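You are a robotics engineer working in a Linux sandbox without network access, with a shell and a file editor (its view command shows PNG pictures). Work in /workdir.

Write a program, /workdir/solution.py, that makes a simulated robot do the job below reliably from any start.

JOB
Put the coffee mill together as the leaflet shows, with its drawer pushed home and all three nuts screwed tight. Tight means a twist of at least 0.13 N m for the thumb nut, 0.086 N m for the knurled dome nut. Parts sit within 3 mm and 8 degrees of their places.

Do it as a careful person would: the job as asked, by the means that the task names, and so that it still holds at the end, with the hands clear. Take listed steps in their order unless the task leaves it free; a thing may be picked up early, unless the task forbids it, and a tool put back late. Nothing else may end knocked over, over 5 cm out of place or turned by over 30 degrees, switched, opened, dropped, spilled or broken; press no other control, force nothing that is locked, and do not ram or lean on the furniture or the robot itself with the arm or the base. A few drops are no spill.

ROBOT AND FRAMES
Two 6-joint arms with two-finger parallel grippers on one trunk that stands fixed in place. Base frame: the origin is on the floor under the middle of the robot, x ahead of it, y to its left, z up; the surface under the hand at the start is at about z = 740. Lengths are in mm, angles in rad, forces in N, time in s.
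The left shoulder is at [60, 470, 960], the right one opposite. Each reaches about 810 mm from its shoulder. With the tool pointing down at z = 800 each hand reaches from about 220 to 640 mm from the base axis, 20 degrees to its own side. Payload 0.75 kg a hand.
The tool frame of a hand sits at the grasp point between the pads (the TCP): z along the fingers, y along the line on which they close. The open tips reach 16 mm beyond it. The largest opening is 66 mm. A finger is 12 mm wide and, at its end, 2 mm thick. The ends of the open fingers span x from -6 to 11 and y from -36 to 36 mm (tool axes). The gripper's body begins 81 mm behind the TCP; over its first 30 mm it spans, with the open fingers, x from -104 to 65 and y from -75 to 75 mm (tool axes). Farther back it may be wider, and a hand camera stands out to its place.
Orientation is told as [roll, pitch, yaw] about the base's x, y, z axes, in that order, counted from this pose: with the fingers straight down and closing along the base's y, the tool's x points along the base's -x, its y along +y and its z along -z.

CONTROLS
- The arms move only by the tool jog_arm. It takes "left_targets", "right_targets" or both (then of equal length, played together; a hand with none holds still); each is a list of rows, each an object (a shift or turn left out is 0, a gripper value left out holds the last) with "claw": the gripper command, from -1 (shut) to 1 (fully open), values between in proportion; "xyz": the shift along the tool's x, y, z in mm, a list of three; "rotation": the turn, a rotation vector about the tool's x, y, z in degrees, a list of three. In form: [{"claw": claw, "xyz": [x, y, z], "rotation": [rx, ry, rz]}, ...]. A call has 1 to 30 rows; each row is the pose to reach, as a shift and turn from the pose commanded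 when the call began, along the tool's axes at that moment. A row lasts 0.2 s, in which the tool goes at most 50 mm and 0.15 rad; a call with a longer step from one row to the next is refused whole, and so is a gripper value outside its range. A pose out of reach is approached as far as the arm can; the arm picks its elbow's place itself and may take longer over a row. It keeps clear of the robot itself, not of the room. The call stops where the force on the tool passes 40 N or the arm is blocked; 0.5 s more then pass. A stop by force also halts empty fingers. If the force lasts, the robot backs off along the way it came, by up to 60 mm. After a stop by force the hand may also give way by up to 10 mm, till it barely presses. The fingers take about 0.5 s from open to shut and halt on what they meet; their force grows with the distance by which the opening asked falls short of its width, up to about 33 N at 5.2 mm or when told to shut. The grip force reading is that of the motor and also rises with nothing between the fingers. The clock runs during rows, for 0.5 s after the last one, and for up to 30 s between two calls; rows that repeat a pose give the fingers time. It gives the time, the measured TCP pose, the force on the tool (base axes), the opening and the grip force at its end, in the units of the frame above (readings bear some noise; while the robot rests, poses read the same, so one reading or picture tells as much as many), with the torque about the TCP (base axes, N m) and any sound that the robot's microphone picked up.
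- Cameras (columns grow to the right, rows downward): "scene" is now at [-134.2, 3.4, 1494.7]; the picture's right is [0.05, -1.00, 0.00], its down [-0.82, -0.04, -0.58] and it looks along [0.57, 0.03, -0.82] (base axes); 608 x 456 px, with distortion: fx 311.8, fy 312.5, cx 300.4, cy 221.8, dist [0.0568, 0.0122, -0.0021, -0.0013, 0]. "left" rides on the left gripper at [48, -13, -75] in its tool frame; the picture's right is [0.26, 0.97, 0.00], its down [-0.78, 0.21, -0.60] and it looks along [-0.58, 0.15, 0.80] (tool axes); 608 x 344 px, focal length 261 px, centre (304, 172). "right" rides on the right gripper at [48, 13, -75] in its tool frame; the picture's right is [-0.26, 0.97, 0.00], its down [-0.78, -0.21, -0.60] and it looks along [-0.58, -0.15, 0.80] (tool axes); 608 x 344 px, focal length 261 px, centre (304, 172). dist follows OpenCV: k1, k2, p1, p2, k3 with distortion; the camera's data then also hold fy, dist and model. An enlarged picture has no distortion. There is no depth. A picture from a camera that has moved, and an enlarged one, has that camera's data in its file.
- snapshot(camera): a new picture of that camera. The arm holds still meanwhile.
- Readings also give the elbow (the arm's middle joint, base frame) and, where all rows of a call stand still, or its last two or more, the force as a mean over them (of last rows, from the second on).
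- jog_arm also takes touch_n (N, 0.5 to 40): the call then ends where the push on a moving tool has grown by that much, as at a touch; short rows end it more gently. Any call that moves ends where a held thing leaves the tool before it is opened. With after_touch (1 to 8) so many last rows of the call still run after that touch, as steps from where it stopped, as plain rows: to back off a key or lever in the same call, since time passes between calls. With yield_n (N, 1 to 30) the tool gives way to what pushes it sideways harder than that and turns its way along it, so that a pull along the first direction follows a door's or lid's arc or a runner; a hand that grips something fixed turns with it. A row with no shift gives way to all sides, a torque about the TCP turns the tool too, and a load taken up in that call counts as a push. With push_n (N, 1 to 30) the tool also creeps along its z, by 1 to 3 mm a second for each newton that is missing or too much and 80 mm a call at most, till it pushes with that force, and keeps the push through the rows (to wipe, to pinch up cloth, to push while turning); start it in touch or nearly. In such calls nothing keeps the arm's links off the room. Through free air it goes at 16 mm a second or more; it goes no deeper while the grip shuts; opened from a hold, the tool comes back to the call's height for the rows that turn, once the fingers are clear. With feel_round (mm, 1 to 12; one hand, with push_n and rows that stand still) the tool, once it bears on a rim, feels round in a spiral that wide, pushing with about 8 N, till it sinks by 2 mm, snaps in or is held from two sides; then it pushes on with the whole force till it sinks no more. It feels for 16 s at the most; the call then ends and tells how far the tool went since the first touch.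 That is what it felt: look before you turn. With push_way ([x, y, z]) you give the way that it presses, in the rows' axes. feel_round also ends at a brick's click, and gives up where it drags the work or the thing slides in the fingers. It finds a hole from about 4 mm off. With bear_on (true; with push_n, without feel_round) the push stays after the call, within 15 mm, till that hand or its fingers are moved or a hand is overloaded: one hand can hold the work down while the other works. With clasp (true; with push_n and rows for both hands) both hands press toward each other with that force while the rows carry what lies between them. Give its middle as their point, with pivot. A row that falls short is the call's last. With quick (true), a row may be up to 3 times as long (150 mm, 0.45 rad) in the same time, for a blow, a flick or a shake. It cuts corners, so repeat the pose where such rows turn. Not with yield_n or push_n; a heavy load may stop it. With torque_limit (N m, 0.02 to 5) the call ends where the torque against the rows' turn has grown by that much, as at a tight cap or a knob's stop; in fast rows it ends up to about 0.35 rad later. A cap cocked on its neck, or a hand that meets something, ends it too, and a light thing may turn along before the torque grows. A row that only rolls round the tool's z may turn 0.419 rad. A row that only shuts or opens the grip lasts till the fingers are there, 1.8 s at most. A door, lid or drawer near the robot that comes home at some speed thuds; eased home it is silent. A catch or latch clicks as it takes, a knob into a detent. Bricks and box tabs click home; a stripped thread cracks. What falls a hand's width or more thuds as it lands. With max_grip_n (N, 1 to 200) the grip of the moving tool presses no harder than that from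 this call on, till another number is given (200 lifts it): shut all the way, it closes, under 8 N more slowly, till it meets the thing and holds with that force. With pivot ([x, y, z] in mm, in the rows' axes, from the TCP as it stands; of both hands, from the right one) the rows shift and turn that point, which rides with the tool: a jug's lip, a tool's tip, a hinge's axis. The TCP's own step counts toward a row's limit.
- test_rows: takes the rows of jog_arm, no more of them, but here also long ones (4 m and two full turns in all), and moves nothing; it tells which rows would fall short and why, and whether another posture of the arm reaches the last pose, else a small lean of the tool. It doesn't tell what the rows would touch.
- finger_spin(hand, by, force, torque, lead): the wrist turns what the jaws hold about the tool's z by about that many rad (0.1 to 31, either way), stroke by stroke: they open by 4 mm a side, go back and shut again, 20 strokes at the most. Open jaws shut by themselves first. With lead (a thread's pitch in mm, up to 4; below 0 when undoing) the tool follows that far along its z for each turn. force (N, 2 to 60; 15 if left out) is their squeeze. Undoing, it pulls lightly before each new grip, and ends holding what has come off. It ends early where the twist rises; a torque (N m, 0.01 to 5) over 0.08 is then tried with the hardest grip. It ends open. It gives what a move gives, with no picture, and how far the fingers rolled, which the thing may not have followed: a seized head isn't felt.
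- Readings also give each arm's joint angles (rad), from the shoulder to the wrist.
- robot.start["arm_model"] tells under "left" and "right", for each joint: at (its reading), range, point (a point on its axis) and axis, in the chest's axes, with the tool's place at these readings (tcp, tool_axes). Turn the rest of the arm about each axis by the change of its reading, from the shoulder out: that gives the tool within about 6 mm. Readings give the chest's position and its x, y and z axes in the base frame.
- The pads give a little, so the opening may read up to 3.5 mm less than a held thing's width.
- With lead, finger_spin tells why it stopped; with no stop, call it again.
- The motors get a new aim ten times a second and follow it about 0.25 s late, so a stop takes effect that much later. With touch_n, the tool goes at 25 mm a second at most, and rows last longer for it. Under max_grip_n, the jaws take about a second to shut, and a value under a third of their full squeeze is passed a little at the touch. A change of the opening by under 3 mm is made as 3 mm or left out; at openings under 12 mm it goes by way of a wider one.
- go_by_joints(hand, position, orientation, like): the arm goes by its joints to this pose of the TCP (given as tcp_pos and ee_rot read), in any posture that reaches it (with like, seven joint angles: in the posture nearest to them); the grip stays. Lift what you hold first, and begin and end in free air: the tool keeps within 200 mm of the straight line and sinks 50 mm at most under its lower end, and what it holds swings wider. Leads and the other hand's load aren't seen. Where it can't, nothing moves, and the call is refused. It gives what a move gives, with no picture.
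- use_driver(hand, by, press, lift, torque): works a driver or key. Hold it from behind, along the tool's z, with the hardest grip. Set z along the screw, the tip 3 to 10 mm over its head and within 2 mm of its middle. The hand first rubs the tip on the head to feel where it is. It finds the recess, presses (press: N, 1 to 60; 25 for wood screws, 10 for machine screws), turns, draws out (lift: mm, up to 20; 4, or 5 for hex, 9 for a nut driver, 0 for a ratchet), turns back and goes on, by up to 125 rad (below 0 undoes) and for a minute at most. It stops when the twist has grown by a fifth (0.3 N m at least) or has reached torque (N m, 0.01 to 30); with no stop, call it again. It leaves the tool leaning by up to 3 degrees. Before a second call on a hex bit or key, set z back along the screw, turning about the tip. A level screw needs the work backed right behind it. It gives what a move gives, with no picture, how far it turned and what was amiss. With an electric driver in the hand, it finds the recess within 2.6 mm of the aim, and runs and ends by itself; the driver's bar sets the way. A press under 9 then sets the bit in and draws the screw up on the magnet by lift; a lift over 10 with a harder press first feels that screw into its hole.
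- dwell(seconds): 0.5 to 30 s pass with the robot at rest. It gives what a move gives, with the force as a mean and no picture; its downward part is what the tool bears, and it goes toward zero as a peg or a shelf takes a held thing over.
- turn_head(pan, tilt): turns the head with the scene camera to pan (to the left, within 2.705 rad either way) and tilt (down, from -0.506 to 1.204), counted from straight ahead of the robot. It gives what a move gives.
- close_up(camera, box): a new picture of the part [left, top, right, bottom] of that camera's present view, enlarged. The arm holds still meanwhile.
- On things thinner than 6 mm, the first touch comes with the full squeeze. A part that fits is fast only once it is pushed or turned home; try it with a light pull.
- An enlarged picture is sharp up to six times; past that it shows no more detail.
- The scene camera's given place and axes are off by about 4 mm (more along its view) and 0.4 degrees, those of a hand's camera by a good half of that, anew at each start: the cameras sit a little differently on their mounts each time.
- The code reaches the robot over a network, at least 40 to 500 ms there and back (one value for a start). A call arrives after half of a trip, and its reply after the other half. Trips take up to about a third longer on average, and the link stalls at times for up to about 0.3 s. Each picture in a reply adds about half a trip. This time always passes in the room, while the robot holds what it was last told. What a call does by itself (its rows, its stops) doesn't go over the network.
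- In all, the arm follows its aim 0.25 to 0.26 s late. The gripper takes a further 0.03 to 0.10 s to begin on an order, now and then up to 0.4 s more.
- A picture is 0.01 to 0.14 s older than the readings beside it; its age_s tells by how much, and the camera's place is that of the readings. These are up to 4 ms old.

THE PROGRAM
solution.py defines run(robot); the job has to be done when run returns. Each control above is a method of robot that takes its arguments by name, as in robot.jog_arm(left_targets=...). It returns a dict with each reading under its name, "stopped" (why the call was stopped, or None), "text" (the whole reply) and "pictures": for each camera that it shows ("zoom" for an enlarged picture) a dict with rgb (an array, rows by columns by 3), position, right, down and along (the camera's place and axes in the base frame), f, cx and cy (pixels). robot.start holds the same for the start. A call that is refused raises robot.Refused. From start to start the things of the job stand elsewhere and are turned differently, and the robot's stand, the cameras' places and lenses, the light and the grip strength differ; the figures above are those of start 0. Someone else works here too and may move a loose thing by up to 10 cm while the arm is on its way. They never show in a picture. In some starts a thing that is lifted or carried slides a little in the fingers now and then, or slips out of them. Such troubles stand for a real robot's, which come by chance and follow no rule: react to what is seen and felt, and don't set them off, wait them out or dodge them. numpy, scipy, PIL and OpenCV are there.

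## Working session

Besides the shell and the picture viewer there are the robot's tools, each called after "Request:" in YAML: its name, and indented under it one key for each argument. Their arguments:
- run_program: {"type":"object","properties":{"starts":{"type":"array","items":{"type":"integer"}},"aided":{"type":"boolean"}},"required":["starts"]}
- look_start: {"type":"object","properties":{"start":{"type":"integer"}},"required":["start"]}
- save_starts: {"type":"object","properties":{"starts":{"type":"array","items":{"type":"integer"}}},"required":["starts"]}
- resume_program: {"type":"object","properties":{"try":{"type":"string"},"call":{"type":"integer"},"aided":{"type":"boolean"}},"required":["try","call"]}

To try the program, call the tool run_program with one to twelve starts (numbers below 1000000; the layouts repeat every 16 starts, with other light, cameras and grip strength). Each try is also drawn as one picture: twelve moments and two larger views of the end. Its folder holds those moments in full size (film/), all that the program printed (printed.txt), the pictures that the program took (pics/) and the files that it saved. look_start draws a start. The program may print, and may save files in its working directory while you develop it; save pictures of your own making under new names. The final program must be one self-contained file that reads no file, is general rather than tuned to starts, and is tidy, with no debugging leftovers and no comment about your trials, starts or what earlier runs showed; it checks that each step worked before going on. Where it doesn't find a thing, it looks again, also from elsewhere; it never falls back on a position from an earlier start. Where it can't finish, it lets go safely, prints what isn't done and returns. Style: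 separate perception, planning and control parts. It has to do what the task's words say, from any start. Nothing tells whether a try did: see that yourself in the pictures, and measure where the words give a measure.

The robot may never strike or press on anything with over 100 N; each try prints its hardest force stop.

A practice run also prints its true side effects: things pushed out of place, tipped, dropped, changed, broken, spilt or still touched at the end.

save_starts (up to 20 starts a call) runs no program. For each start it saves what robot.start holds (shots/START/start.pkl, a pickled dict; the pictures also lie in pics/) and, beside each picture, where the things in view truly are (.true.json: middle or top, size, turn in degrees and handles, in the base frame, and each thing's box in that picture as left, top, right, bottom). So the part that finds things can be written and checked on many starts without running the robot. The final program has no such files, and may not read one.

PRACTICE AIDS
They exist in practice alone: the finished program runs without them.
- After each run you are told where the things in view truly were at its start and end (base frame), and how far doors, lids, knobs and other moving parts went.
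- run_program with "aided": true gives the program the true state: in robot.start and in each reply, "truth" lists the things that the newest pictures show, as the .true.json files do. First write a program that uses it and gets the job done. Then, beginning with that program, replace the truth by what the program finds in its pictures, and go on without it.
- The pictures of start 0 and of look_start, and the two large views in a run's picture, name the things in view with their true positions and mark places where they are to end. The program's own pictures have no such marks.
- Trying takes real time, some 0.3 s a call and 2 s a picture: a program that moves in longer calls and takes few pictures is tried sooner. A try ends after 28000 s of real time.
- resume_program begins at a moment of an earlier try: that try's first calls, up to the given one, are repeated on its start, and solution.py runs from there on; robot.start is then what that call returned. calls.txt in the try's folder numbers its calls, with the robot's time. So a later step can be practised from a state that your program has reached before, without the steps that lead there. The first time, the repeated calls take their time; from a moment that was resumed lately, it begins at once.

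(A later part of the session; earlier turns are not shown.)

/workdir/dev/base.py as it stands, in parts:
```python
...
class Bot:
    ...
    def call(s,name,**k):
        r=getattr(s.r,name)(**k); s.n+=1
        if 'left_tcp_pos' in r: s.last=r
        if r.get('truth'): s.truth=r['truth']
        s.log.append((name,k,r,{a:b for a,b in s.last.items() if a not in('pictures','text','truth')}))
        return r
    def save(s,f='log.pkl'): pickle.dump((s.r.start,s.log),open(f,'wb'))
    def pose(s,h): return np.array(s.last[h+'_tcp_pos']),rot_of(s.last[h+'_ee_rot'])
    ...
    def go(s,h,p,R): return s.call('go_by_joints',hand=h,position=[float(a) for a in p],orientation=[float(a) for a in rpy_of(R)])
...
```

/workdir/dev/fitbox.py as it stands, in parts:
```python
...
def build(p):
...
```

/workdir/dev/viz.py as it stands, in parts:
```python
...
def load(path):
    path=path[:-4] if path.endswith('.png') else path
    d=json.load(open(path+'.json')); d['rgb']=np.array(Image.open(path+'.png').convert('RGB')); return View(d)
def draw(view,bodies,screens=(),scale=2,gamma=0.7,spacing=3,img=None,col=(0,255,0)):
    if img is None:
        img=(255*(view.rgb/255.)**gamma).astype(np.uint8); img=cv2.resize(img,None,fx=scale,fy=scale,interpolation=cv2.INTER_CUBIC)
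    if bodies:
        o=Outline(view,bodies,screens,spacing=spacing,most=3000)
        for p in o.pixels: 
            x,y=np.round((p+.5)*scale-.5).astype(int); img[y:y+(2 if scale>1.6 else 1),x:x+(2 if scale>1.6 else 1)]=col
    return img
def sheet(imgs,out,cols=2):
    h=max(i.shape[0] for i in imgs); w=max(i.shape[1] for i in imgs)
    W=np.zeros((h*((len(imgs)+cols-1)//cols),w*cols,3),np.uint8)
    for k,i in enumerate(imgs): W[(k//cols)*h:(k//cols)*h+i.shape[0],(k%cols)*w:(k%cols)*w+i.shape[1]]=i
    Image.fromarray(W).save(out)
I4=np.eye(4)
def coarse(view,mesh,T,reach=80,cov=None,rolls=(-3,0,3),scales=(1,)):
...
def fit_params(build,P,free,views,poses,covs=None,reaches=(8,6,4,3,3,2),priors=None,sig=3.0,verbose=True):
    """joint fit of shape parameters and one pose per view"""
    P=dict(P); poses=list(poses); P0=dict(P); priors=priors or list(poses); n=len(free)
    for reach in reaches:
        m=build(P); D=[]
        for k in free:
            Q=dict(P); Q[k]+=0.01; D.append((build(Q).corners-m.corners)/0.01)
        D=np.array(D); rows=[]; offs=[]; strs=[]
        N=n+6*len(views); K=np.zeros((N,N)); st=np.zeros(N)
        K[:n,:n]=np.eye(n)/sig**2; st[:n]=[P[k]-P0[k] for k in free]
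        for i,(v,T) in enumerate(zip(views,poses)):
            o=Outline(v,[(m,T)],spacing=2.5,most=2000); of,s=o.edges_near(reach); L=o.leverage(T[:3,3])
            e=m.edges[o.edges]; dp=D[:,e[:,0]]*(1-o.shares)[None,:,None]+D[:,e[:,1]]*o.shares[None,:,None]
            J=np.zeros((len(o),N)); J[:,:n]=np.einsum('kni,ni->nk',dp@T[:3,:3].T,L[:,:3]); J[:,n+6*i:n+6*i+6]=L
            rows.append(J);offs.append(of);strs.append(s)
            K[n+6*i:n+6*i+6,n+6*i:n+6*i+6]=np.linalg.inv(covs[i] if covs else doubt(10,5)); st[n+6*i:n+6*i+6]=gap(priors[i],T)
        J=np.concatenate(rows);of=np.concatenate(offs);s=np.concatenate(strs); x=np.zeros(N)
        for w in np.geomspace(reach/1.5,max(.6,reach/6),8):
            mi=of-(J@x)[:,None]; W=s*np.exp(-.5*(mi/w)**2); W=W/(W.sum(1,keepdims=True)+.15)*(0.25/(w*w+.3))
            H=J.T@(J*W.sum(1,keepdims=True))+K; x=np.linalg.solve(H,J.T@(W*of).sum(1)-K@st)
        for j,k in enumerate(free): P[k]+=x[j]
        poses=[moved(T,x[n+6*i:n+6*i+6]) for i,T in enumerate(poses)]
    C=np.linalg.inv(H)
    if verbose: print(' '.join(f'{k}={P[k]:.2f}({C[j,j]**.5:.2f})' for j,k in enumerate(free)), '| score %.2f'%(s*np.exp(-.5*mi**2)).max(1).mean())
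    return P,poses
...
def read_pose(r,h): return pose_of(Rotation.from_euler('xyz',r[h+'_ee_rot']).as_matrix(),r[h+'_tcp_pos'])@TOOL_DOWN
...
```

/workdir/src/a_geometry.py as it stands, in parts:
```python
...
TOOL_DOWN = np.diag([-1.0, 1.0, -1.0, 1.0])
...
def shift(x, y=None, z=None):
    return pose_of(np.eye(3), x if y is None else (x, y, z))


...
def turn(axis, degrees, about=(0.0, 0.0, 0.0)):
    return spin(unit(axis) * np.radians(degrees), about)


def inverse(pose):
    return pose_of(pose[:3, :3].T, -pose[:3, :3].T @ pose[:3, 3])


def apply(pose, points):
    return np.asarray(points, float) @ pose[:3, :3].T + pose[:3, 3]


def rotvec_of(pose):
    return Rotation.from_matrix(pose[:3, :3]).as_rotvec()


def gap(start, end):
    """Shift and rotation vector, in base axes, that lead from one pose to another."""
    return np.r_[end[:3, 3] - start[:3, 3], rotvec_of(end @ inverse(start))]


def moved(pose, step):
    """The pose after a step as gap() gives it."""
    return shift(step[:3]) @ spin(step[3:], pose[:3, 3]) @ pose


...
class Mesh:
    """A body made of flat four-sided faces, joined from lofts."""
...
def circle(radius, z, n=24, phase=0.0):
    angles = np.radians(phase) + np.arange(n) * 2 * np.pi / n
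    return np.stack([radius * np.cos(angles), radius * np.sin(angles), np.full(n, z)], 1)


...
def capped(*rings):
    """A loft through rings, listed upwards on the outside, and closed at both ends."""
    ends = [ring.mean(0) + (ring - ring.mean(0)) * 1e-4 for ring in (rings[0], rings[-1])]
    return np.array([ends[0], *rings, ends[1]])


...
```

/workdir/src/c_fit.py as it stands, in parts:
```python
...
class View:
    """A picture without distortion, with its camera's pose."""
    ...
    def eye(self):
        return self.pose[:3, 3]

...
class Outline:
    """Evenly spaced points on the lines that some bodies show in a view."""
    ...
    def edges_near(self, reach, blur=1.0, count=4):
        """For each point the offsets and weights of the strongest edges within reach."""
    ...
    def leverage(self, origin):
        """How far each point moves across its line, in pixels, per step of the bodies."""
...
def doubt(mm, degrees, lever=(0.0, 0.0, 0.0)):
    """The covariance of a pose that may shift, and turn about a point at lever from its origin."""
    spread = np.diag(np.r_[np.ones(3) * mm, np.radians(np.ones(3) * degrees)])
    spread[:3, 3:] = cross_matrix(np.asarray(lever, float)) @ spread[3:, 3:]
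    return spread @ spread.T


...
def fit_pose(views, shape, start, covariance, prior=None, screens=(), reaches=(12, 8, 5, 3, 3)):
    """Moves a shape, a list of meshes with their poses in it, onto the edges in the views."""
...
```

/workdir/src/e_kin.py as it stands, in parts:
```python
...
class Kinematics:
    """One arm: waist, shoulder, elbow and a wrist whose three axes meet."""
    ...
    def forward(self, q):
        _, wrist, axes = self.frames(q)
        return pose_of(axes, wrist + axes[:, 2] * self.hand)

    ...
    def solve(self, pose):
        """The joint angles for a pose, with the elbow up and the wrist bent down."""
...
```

View /workdir/pics/a.png

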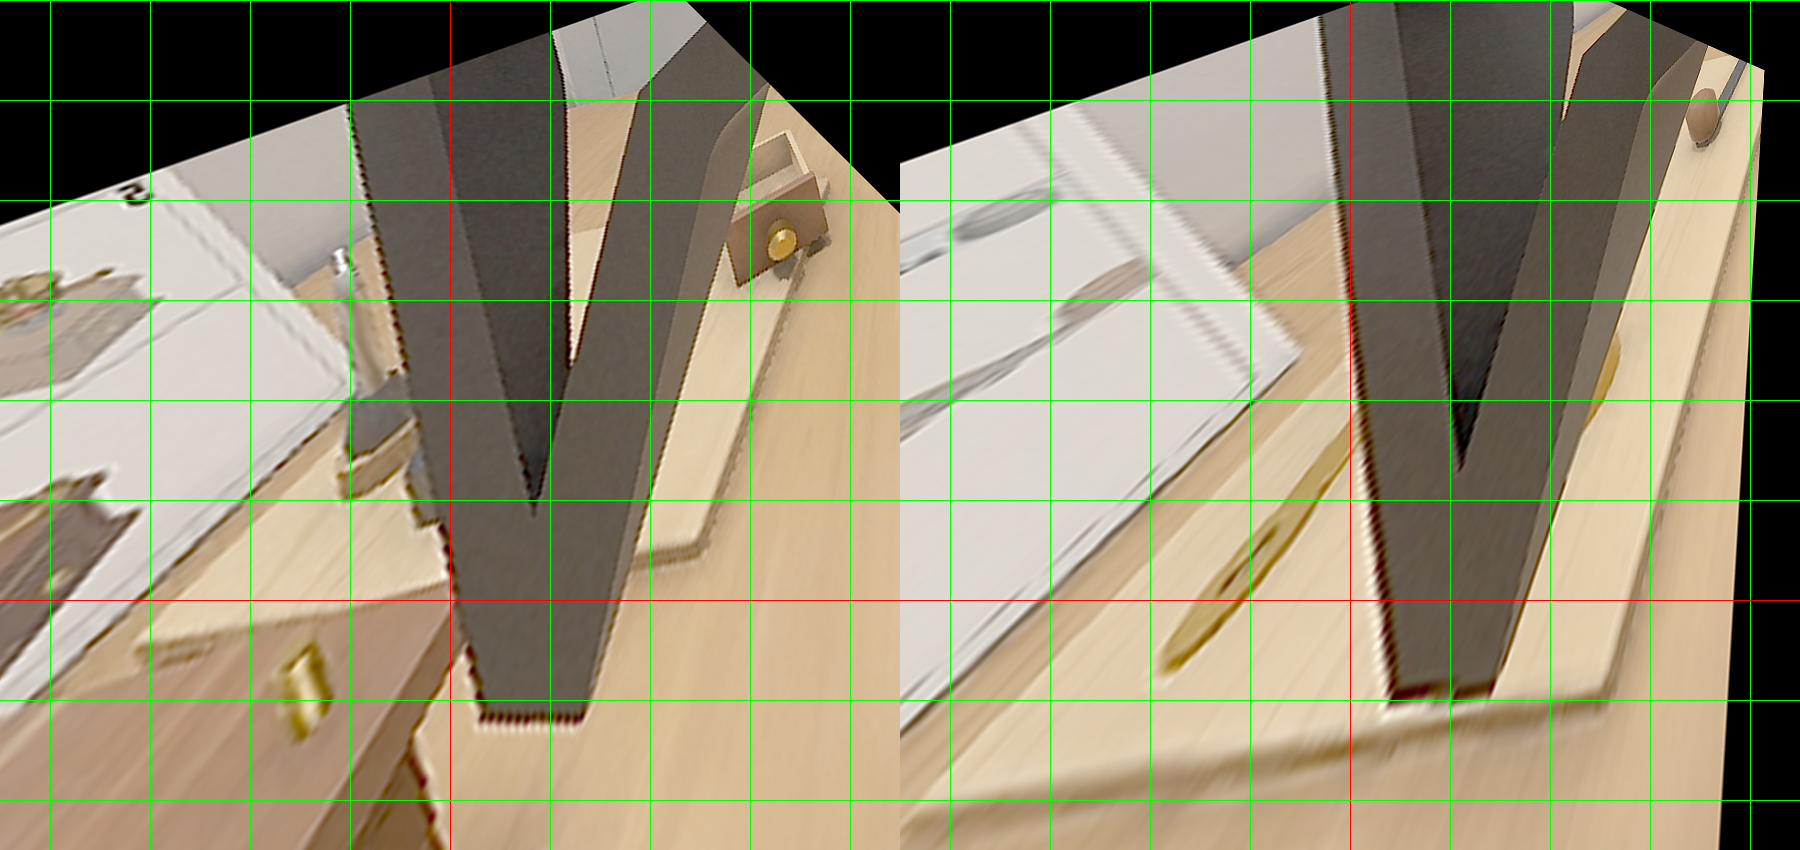

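```bash
cd /workdir && cat > dev/fitfinger.py <<'EOF'
exec(open('/workdir/dev/viz.py').read())
def fingers(p,w=65.9):
    L=[]
    for s in (1,-1):
        def ring(z):
            d=p['zt']-z; yi=w/2+p['gap']+p['gs']*d/50; yo=yi+p['t']+p['ts']*d/50
            x0=p['x0']-p['s0']*d/50; x1=p['x1']+p['s1']*d/50
            r=np.array([[x0,yi,z],[x1,yi,z],[x1-p['dr']*d/50,yo,z],[x0,yo,z]])
            return r if s>0 else (r*[1,-1,1])[::-1]
        L.append(capped(ring(-42),ring(p['zt'])))
    return Mesh(*L)
if __name__=='__main__':
    views=[];ws=[]
    for i in range(16):
        s=pickle.load(open(f'/workdir/shots/{i}/start.pkl','rb'))
        for h in ('left','right'):
            v=View(s['pictures'][h]); v.pose=inverse(read_pose(s,h))@v.pose; views.append(v)
    P=dict(zt=15.3,gap=1.6,gs=0,t=2,ts=12,x0=1,x1=11.5,s0=11,s1=11,dr=0)
    m=fingers(P)
    fs=[coarse(v,m,I4,reach=14,cov=doubt(1.5,.25,v.eye),rolls=(0,)) for v in views]
    print(np.array([f.score for f in fs]))
    P,poses=fit_params(fingers,P,list(P),views,[f.pose for f in fs],covs=[doubt(1.3,.15,v.eye) for v in views],priors=[I4]*32,reaches=(6,6,5,4,4,3,3,2,2))
    G=np.array([gap(I4,T) for T in poses])*[1,1,1,57.3,57.3,57.3]; print(G.mean(0),G.std(0))
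    m=fingers(P); ims=[draw(v,[(m,T)],scale=1.5,gamma=.5) for v,T in zip(views[:2],poses)]
    start,log=pickle.load(open('/workdir/runs/006_start0/log.pkl','rb'))
    for name,k,r,last in log[10:22]:
        if name=='snapshot':
            v=View(r['pictures']['left']); v.pose=inverse(read_pose(last,'left'))@v.pose; m=fingers(P,last['left_gripper_width'])
            f=fit_pose([v],[(m,I4)],poses[0],doubt(1.5,.01),reaches=(5,3,3)); print(last['left_gripper_width'],f.score,f.pose[:3,3],poses[0][:3,3])
            if 20<last['left_gripper_width']<50: ims.append(draw(v,[(m,poses[0])],scale=1.5,gamma=.5))
    sheet(ims,'/workdir/pics/a.png')
EOF
python3 dev/fitfinger.py
```

```text
[0.29 0.32 0.31 0.26 0.23 0.32 0.28 0.2  0.32 0.3  0.29 0.31 0.3  0.3  0.32 0.32 0.3  0.25 0.33 0.3  0.3  0.28 0.3  0.23 0.27 0.31 0.32 0.17 0.31 0.28 0.23 0.33]
zt=10.02(0.38) gap=-1.35(0.22) gs=4.75(0.08) t=0.74(0.10) ts=12.47(0.11) x0=1.72(0.39) x1=11.23(0.34) s0=17.71(0.16) s1=9.68(0.06) dr=-1.68(0.02) | score 0.44
[ 0.01  0.41  0.22 -0.03  0.02  0.06] [1.61 2.05 2.   0.15 0.11 0.34]
65.9 0.47451125009313255 [ 0.61  1.97 -1.61] [ 0.48  1.36 -1.66]
45.9 0.36734219482761643 [ 1.06  1.67 -2.2 ] [ 0.48  1.36 -1.66]
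25.9 0.3262392219588609 [ 1.43  0.86 -2.04] [ 0.48  1.36 -1.66]
13.0 0.3516187202449783 [ 1.99  0.39 -2.68] [ 0.48  1.36 -1.66]
0.0 0.2535926309803767 [ 1.46  0.53 -1.94] [ 0.48  1.36 -1.66]
```

View /workdir/pics/a.png

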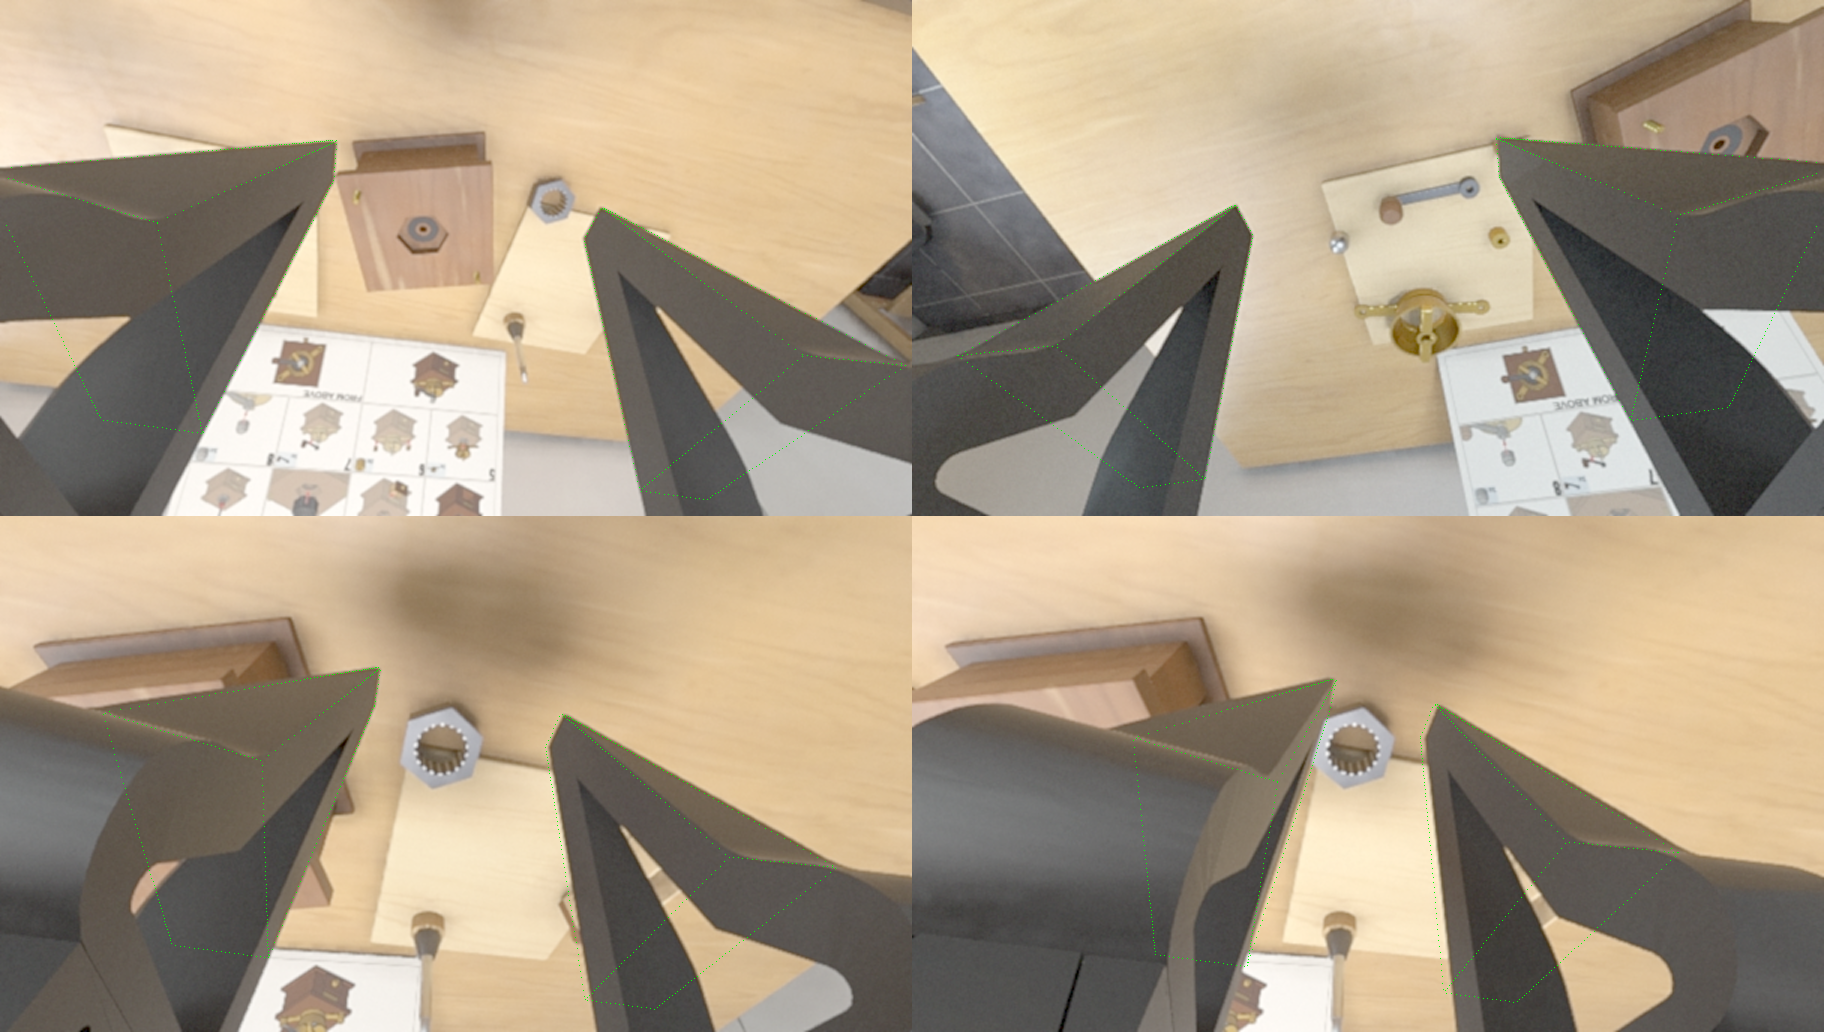

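```bash
cd /workdir && cat >> dev/viz.py <<'EOF'
def fit_groups(build,P,free,views,args,group,poses,covs,priors,reaches=(4,4,3,3,2,2),sig=3.0,keep=None):
    P=dict(P); poses=list(poses); P0=dict(P); n=len(free); N=n+6*len(poses)
    for reach in reaches:
        rows=[]; offs=[]; strs=[]; K=np.zeros((N,N)); st=np.zeros(N); cache={}
        K[:n,:n]=np.eye(n)/sig**2; st[:n]=[P[k]-P0[k] for k in free]
        for v,a,i in zip(views,args,group):
            T=poses[i]
            if a not in cache:
                m=build(P,a); cache[a]=m,np.array([(build({**P,k:P[k]+.01},a).corners-m.corners)/.01 for k in free])
            m,D=cache[a]
            o=Outline(v,[(m,T)],spacing=2.5,most=2000); of,s=o.edges_near(reach); L=o.leverage(T[:3,3])
            e=m.edges[o.edges]; dp=D[:,e[:,0]]*(1-o.shares)[None,:,None]+D[:,e[:,1]]*o.shares[None,:,None]
            J=np.zeros((len(o),N)); J[:,:n]=np.einsum('kni,ni->nk',dp@T[:3,:3].T,L[:,:3]); J[:,n+6*i:n+6*i+6]=L
            kk=keep(apply(inverse(T),o.points)) if keep else slice(None)
            rows.append(J[kk]);offs.append(of[kk]);strs.append(s[kk])
            K[n+6*i:n+6*i+6,n+6*i:n+6*i+6]=np.linalg.inv(covs[i]); st[n+6*i:n+6*i+6]=gap(priors[i],T)
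        J=np.concatenate(rows);of=np.concatenate(offs);s=np.concatenate(strs); x=np.zeros(N)
        for w in np.geomspace(reach/1.5,max(.6,reach/6),6):
            mi=of-(J@x)[:,None]; W=s*np.exp(-.5*(mi/w)**2); W=W/(W.sum(1,keepdims=True)+.15)*(0.25/(w*w+.3))
            H=J.T@(J*W.sum(1,keepdims=True))+K; x=np.linalg.solve(H,J.T@(W*of).sum(1)-K@st)
        for j,k in enumerate(free): P[k]+=x[j]
        poses=[moved(T,x[n+6*i:n+6*i+6]) for i,T in enumerate(poses)]
    C=np.linalg.inv(H)
    print(' '.join(f'{k}={P[k]:.2f}({C[j,j]**.5:.2f})' for j,k in enumerate(free)), '| score %.2f'%(s*np.exp(-.5*mi**2)).max(1).mean())
    return P,poses
EOF
cat > dev/fitfinger.py <<'EOF'
exec(open('/workdir/dev/viz.py').read())
def fingers(p,w=65.9):
    L=[]
    for s in (1,-1):
        def ring(z):
            d=p['zt']-z; yi=w/2+p['gap']+p['gs']*d/50; yo=yi+p['t']+p['ts']*d/50
            x0=p['x0']-p['s0']*d/50; x1=p['x1']+p['s1']*d/50
            r=np.array([[x0,yi,z],[x1,yi,z],[x1-p['dr']*d/50,yo,z],[x0,yo,z]])
            return r if s>0 else (r*[1,-1,1])[::-1]
        L.append(capped(ring(-46),ring(p['zt'])))
        def notch(z):
            d=p['zn']-z+.01; yi=w/2+p['gap']+p['gs']*(p['zt']-z)/50
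            r=np.array([[p['xn']-p['n0']*d/50,yi-.01,z],[p['xn']+p['n1']*d/50,yi-.01,z],[p['xn']+p['n1']*d/50,yi,z],[p['xn']-p['n0']*d/50,yi,z]])
            return r if s>0 else (r*[1,-1,1])[::-1]
        L.append(capped(notch(-46),notch(p['zn'])))
    return Mesh(*L)
views=[];ws=[];gr=[]
for i in range(16):
    s=pickle.load(open(f'/workdir/shots/{i}/start.pkl','rb'))
    for h in ('left','right'):
        v=View(s['pictures'][h]); v.pose=inverse(read_pose(s,h))@v.pose; views.append(v); ws.append(65.9); gr.append(len(gr))
start,log=pickle.load(open('/workdir/runs/006_start0/log.pkl','rb'))
for name,k,r,last in log[10:20]:
    if name=='snapshot':
        v=View(r['pictures']['left']); v.pose=inverse(read_pose(last,'left'))@v.pose
        views+=[v]*3; ws+=[last['left_gripper_width']]*3; gr+=[0]*3
P=dict(zt=12,gap=0,gs=2,t=1,ts=12,x0=1.5,x1=11.3,s0=14,s1=10,dr=-1,zn=-9,xn=7,n0=13,n1=11)
m=fingers(P)
poses=[coarse(v,m,I4,reach=14,cov=doubt(1.5,.25,v.eye),rolls=(0,)).pose for v in views[:32]]
for it in range(2):
  P,poses=fit_groups(fingers,P,list(P),views,ws,gr,poses,[doubt(1.8,.2,v.eye) for v in views[:32]],[I4]*32,reaches=(8,6,5,4,4,3,3,2,2),keep=lambda p:p[:,2]>-40,sig=5)
  m=fingers(P)
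  if it==0: poses=[coarse(v,m,I4,reach=14,cov=doubt(1.8,.2,v.eye),rolls=(0,)).pose for v in views[:32]]
G=np.array([gap(I4,T) for T in poses])*[1,1,1,57.3,57.3,57.3]; print(G.mean(0),G.std(0)); print(G[0])
sheet([draw(views[k],[(fingers(P,ws[k]),poses[gr[k]])],scale=1.2,gamma=.5) for k in (0,3,35,38)],'/workdir/pics/a.png')
EOF
python3 dev/fitfinger.py
```

```text
zt=15.32(0.34) gap=0.20(0.03) gs=4.78(0.05) t=1.40(0.07) ts=16.32(0.15) x0=-0.98(0.33) x1=8.98(0.32) s0=17.69(0.12) s1=9.79(0.05) dr=-0.40(0.04) zn=-2.47(0.33) xn=2.73(0.32) n0=17.74(0.12) n1=10.01(0.06) | score 0.71
zt=15.97(0.34) gap=0.21(0.03) gs=4.76(0.05) t=1.40(0.07) ts=16.41(0.15) x0=-1.33(0.33) x1=8.67(0.32) s0=17.66(0.12) s1=9.80(0.05) dr=-0.37(0.04) zn=-1.83(0.33) xn=2.41(0.32) n0=17.70(0.12) n1=10.03(0.06) | score 0.73
[-0.02  0.51 -0.03 -0.08 -0.01  0.03] [2.31 1.92 2.6  0.18 0.16 0.27]
[ 1.09  2.45 -3.29 -0.17 -0.4  -0.12]
```

View /workdir/pics/a.png

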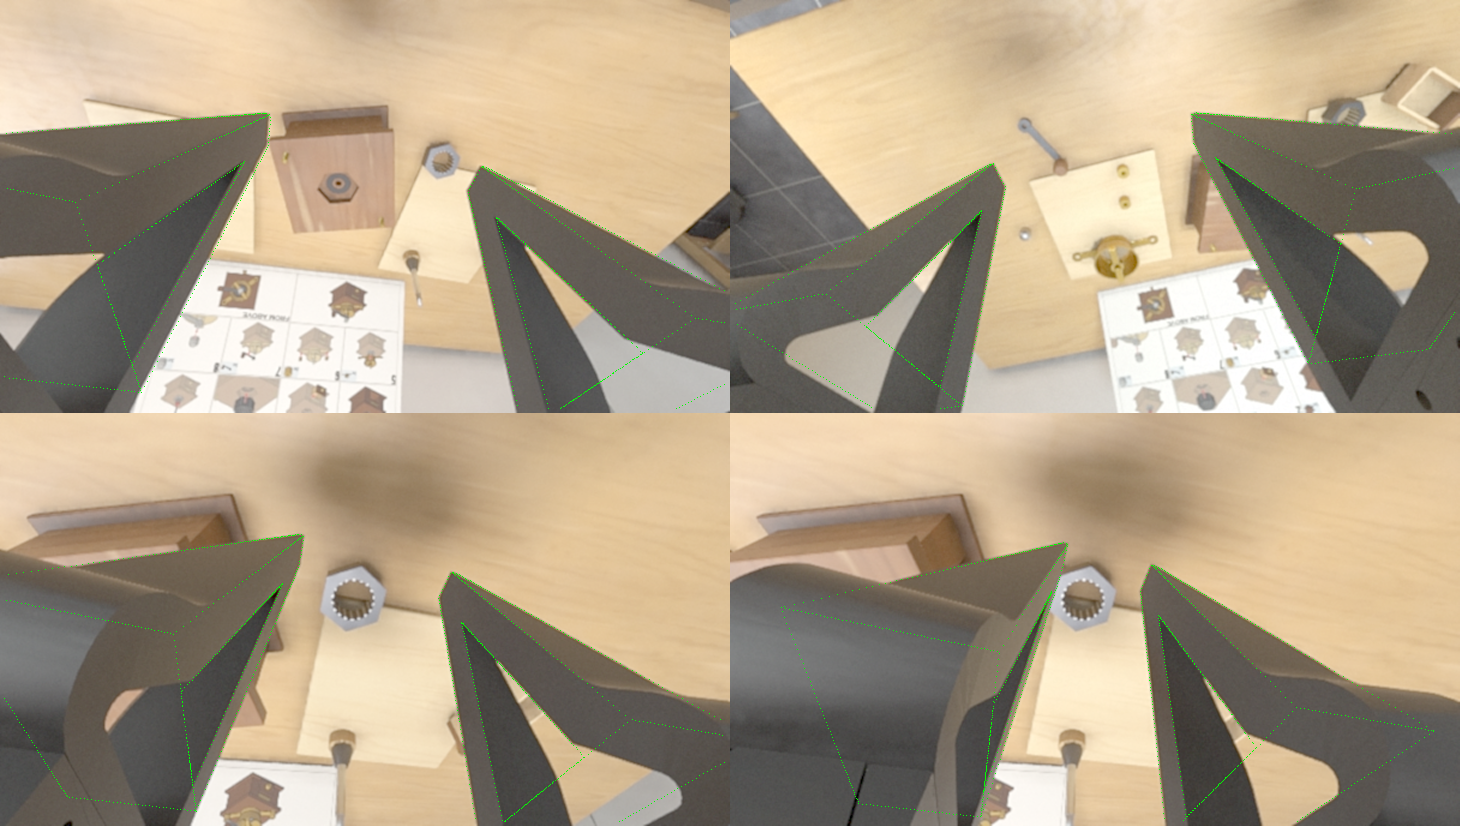

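```bash
cd /workdir
cat > solution.py <<'EOF'
import sys; sys.path.insert(0,'/workdir/dev')
from base import *
exec(open('/workdir/dev/viz.py').read())
def run(robot):
    b=Bot(robot); H=('left','right'); t0=time.time()
    K={h:Kinematics(robot.start['arm_model'][h],np.array(robot.start['chest position'])) for h in H}
    out=[]
    def jog(dq,n=1,hold=0):
        a={}
        for h in H:
            q=K[h].solve(C[h]); rows=[]
            for i in range(n):
                T=K[h].forward(q+np.array(dq)*(i+1)/n/1000); D=inverse(C[h])@T
                rows.append({'xyz':D[:3,3].tolist(),'rotation':np.degrees(rotvec_of(D)).tolist()})
            C[h]=T; a[h+'_targets']=rows+[rows[-1]]*hold
        r=b.call('jog_arm',**a)
        out.append([np.r_[K[h].solve(C[h])*1000,K[h].solve(read_pose(r,h))*1000,r[h+'_wrist_force'],r[h+'_ft_torque']] for h in H])
    C={'left':shift(330,130,900)@turn(Z,-50)@TOOL_DOWN,'right':shift(330,-130,960)@turn(Z,50)@TOOL_DOWN}
    for h in H: b.go(h,C[h][:3,3],C[h][:3,:3])
    s=np.array([2,-4,4,2,2,2])
    for k in range(12): jog(-s)
    for k in range(12): jog(s)
    for k in range(2): jog(0*s)
    for n in (1,4):
        for k in range(4): jog(s*8*(1 if k%2 else -1),n)
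    print(time.time()-t0)
    np.save('out.npy',np.array(out))
EOF
```

```text
(no output)
```

Request:
run_program:
  starts: [0,1,2]

```text
start 0: the program ran to its end; ended at 45 s after 36 calls; force stops 0; side effects: none; picture: runs/007_start0/film.png
truly, at the start (base frame, mm): coffee mill box middle [440.0, 120.0, 791.0], turned -164.0 degrees; mill drawer middle [534.0, 431.0, 768.0], turned 68.0 degrees; ring burr middle [410.0, 258.0, 759.0], turned 86.0 degrees; burr spindle middle [613.0, 280.0, 804.0], turned -93.0 degrees; mill hopper middle [613.0, -136.0, 776.0], turned 80.0 degrees; mill crank middle [460.0, -106.0, 768.0], turned -90.0 degrees; thumb nut middle [428.0, -28.0, 758.0], turned -35.0 degrees; thumb nut middle [525.0, -39.0, 758.0], turned -108.0 degrees; knurled dome nut middle [492.0, -208.0, 760.0], turned 148.0 degrees; hopper board middle [545.0, -105.0, 745.0], turned -90.0 degrees
truly, at the end (base frame, mm): coffee mill box middle [440.0, 120.0, 791.0], turned -164.0 degrees; mill drawer middle [534.0, 431.0, 768.0], turned 68.0 degrees; ring burr middle [410.0, 258.0, 759.0], turned 86.0 degrees; burr spindle middle [613.0, 280.0, 804.0], turned -93.0 degrees; mill hopper middle [613.0, -136.0, 776.0], turned 80.0 degrees; mill crank middle [460.0, -106.0, 768.0], turned -90.0 degrees; thumb nut middle [428.0, -28.0, 758.0], turned -35.0 degrees; thumb nut middle [525.0, -39.0, 758.0], turned -108.0 degrees; knurled dome nut middle [492.0, -208.0, 760.0], turned 148.0 degrees; hopper board middle [545.0, -105.0, 745.0], turned -90.0 degrees; burr board middle [545.0, 328.0, 752.0], turned -93.0 degrees
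55.159950256347656

start 1: the program ran to its end; ended at 33 s after 36 calls; force stops 0; side effects: none; picture: runs/007_start1/film.png
truly, at the start (base frame, mm): coffee mill box middle [585.0, 14.0, 791.0], turned 80.0 degrees; mill drawer middle [500.0, 296.0, 769.0], turned 143.0 degrees; ring burr middle [492.0, 176.0, 762.0], turned -5.0 degrees; burr spindle middle [667.0, 184.0, 804.0], turned -90.0 degrees; mill hopper middle [655.0, -205.0, 776.0], turned -90.0 degrees; mill crank middle [423.0, -264.0, 758.0], turned 24.0 degrees; thumb nut middle [553.0, -165.0, 758.0], turned -104.0 degrees; thumb nut middle [494.0, -156.0, 758.0], turned 69.0 degrees; knurled dome nut middle [576.0, -355.0, 750.0], turned -166.0 degrees; burr board middle [597.0, 229.0, 752.0], turned -90.0 degrees
truly, at the end (base frame, mm): coffee mill box middle [585.0, 14.0, 791.0], turned 80.0 degrees; mill drawer middle [500.0, 296.0, 769.0], turned 143.0 degrees; ring burr middle [492.0, 176.0, 762.0], turned -5.0 degrees; burr spindle middle [667.0, 184.0, 804.0], turned -90.0 degrees; mill hopper middle [655.0, -205.0, 776.0], turned -90.0 degrees; mill crank middle [423.0, -264.0, 758.0], turned 24.0 degrees; thumb nut middle [494.0, -156.0, 758.0], turned 69.0 degrees; knurled dome nut middle [576.0, -355.0, 750.0], turned -166.0 degrees; burr board middle [597.0, 229.0, 752.0], turned -90.0 degrees; hopper board middle [595.0, -205.0, 745.0], turned -90.0 degrees
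41.76640272140503

start 2: the program ran to its end; ended at 39 s after 36 calls; force stops 0; side effects: none; picture: runs/007_start2/film.png
truly, at the start (base frame, mm): coffee mill box middle [460.0, 105.0, 791.0], turned 0.0 degrees; mill drawer middle [437.0, 384.0, 769.0], turned 115.0 degrees; ring burr middle [507.0, 274.0, 762.0], turned 12.0 degrees; burr spindle middle [614.0, 284.0, 804.0], turned -94.0 degrees; mill hopper middle [605.0, -105.0, 776.0], turned -90.0 degrees; mill crank middle [383.0, -143.0, 758.0], turned 39.0 degrees; thumb nut middle [468.0, -72.0, 758.0], turned 45.0 degrees; thumb nut middle [520.0, -105.0, 758.0], turned 90.0 degrees; knurled dome nut middle [436.0, -226.0, 750.0], turned 101.0 degrees; hopper board middle [545.0, -105.0, 745.0], turned -90.0 degrees; burr board middle [548.0, 334.0, 752.0], turned -94.0 degrees
truly, at the end (base frame, mm): coffee mill box middle [460.0, 105.0, 791.0], turned 0.0 degrees; mill drawer middle [437.0, 384.0, 769.0], turned 115.0 degrees; ring burr middle [507.0, 274.0, 762.0], turned 12.0 degrees; burr spindle middle [614.0, 284.0, 804.0], turned -94.0 degrees; mill hopper middle [605.0, -105.0, 776.0], turned -90.0 degrees; mill crank middle [383.0, -143.0, 758.0], turned 39.0 degrees; thumb nut middle [468.0, -72.0, 758.0], turned 45.0 degrees; thumb nut middle [520.0, -105.0, 758.0], turned 90.0 degrees; knurled dome nut middle [436.0, -226.0, 750.0], turned 101.0 degrees; hopper board middle [545.0, -105.0, 745.0], turned -90.0 degrees; burr board middle [548.0, 334.0, 752.0], turned -94.0 degrees
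47.18074870109558
```

```bash
cd /workdir; ls -l --time-style=full-iso runs/007*/solution.py runs/007*/out.npy runs/007*/film.png | awk '{print $7,$9}'; cat > dev/plot.py <<'EOF'
import numpy as np, cv2
COL=[(220,30,30),(30,150,30),(30,30,220),(200,130,0),(150,0,170),(0,160,170),(0,0,0),(120,120,120)]
def plot(series,title='',size=(450,340),dots=True):
    im=np.full((size[1],size[0],3),255,np.uint8)
    xs=np.concatenate([s[0] for s in series]); ys=np.concatenate([s[1] for s in series])
    x0,x1,y0,y1=xs.min(),xs.max()+1e-9,ys.min(),ys.max()+1e-9
    f=lambda x,y:(int(40+(x-x0)/(x1-x0)*(size[0]-50)),int(size[1]-25-(y-y0)/(y1-y0)*(size[1]-45)))
    def ticks(a,b):
        st=10**np.floor(np.log10((b-a)/2)); st*=[k for k in (1,2,5,10) if (b-a)/st/k<=8][0]; return np.arange(np.ceil(a/st)*st,b,st)
    for t in ticks(x0,x1): cv2.line(im,f(t,y0),f(t,y1),(225,)*3); cv2.putText(im,'%g'%round(t,3),(f(t,y0)[0]-10,size[1]-8),0,.38,(0,0,0),1,16)
    for t in ticks(y0,y1): cv2.line(im,f(x0,t),f(x1,t),(225,)*3); cv2.putText(im,'%g'%round(t,3),(2,f(x0,t)[1]+4),0,.38,(0,0,0),1,16)
    for k,(x,y) in enumerate(series):
        p=np.array([f(a,b) for a,b in zip(x,y)]); cv2.polylines(im,[p],False,COL[k%8],1,16)
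        if dots:
            for q in p: cv2.circle(im,tuple(q),2,COL[k%8],-1)
    cv2.putText(im,title,(45,14),0,.45,(0,0,0),1,16); return im
EOF
cat > dev/an3.py <<'EOF'
exec(open('/workdir/dev/viz.py').read()); from plot import plot
D=[np.load(f'/workdir/runs/007_start{i}/out.npy') for i in range(3)]
ims=[plot([(np.arange(len(d)),d[:,h,j]-d[:,h,6+j]) for d in D for h in (0,1)],f'lag joint {j}',(600,380)) for j in range(6)]
sheet(ims,'/workdir/pics/a.png',3)
EOF
cd dev && python3 an3.py
```

```text
00:00:00.000000000 runs/007_start0/film.png
13:44:24.374278337 runs/007_start0/out.npy
13:43:28.368966996 runs/007_start0/solution.py
00:00:00.000000000 runs/007_start1/film.png
13:44:12.778656329 runs/007_start1/out.npy
13:43:30.253641213 runs/007_start1/solution.py
00:00:00.000000000 runs/007_start2/film.png
13:44:18.159957508 runs/007_start2/out.npy
13:43:30.190503597 runs/007_start2/solution.py
```

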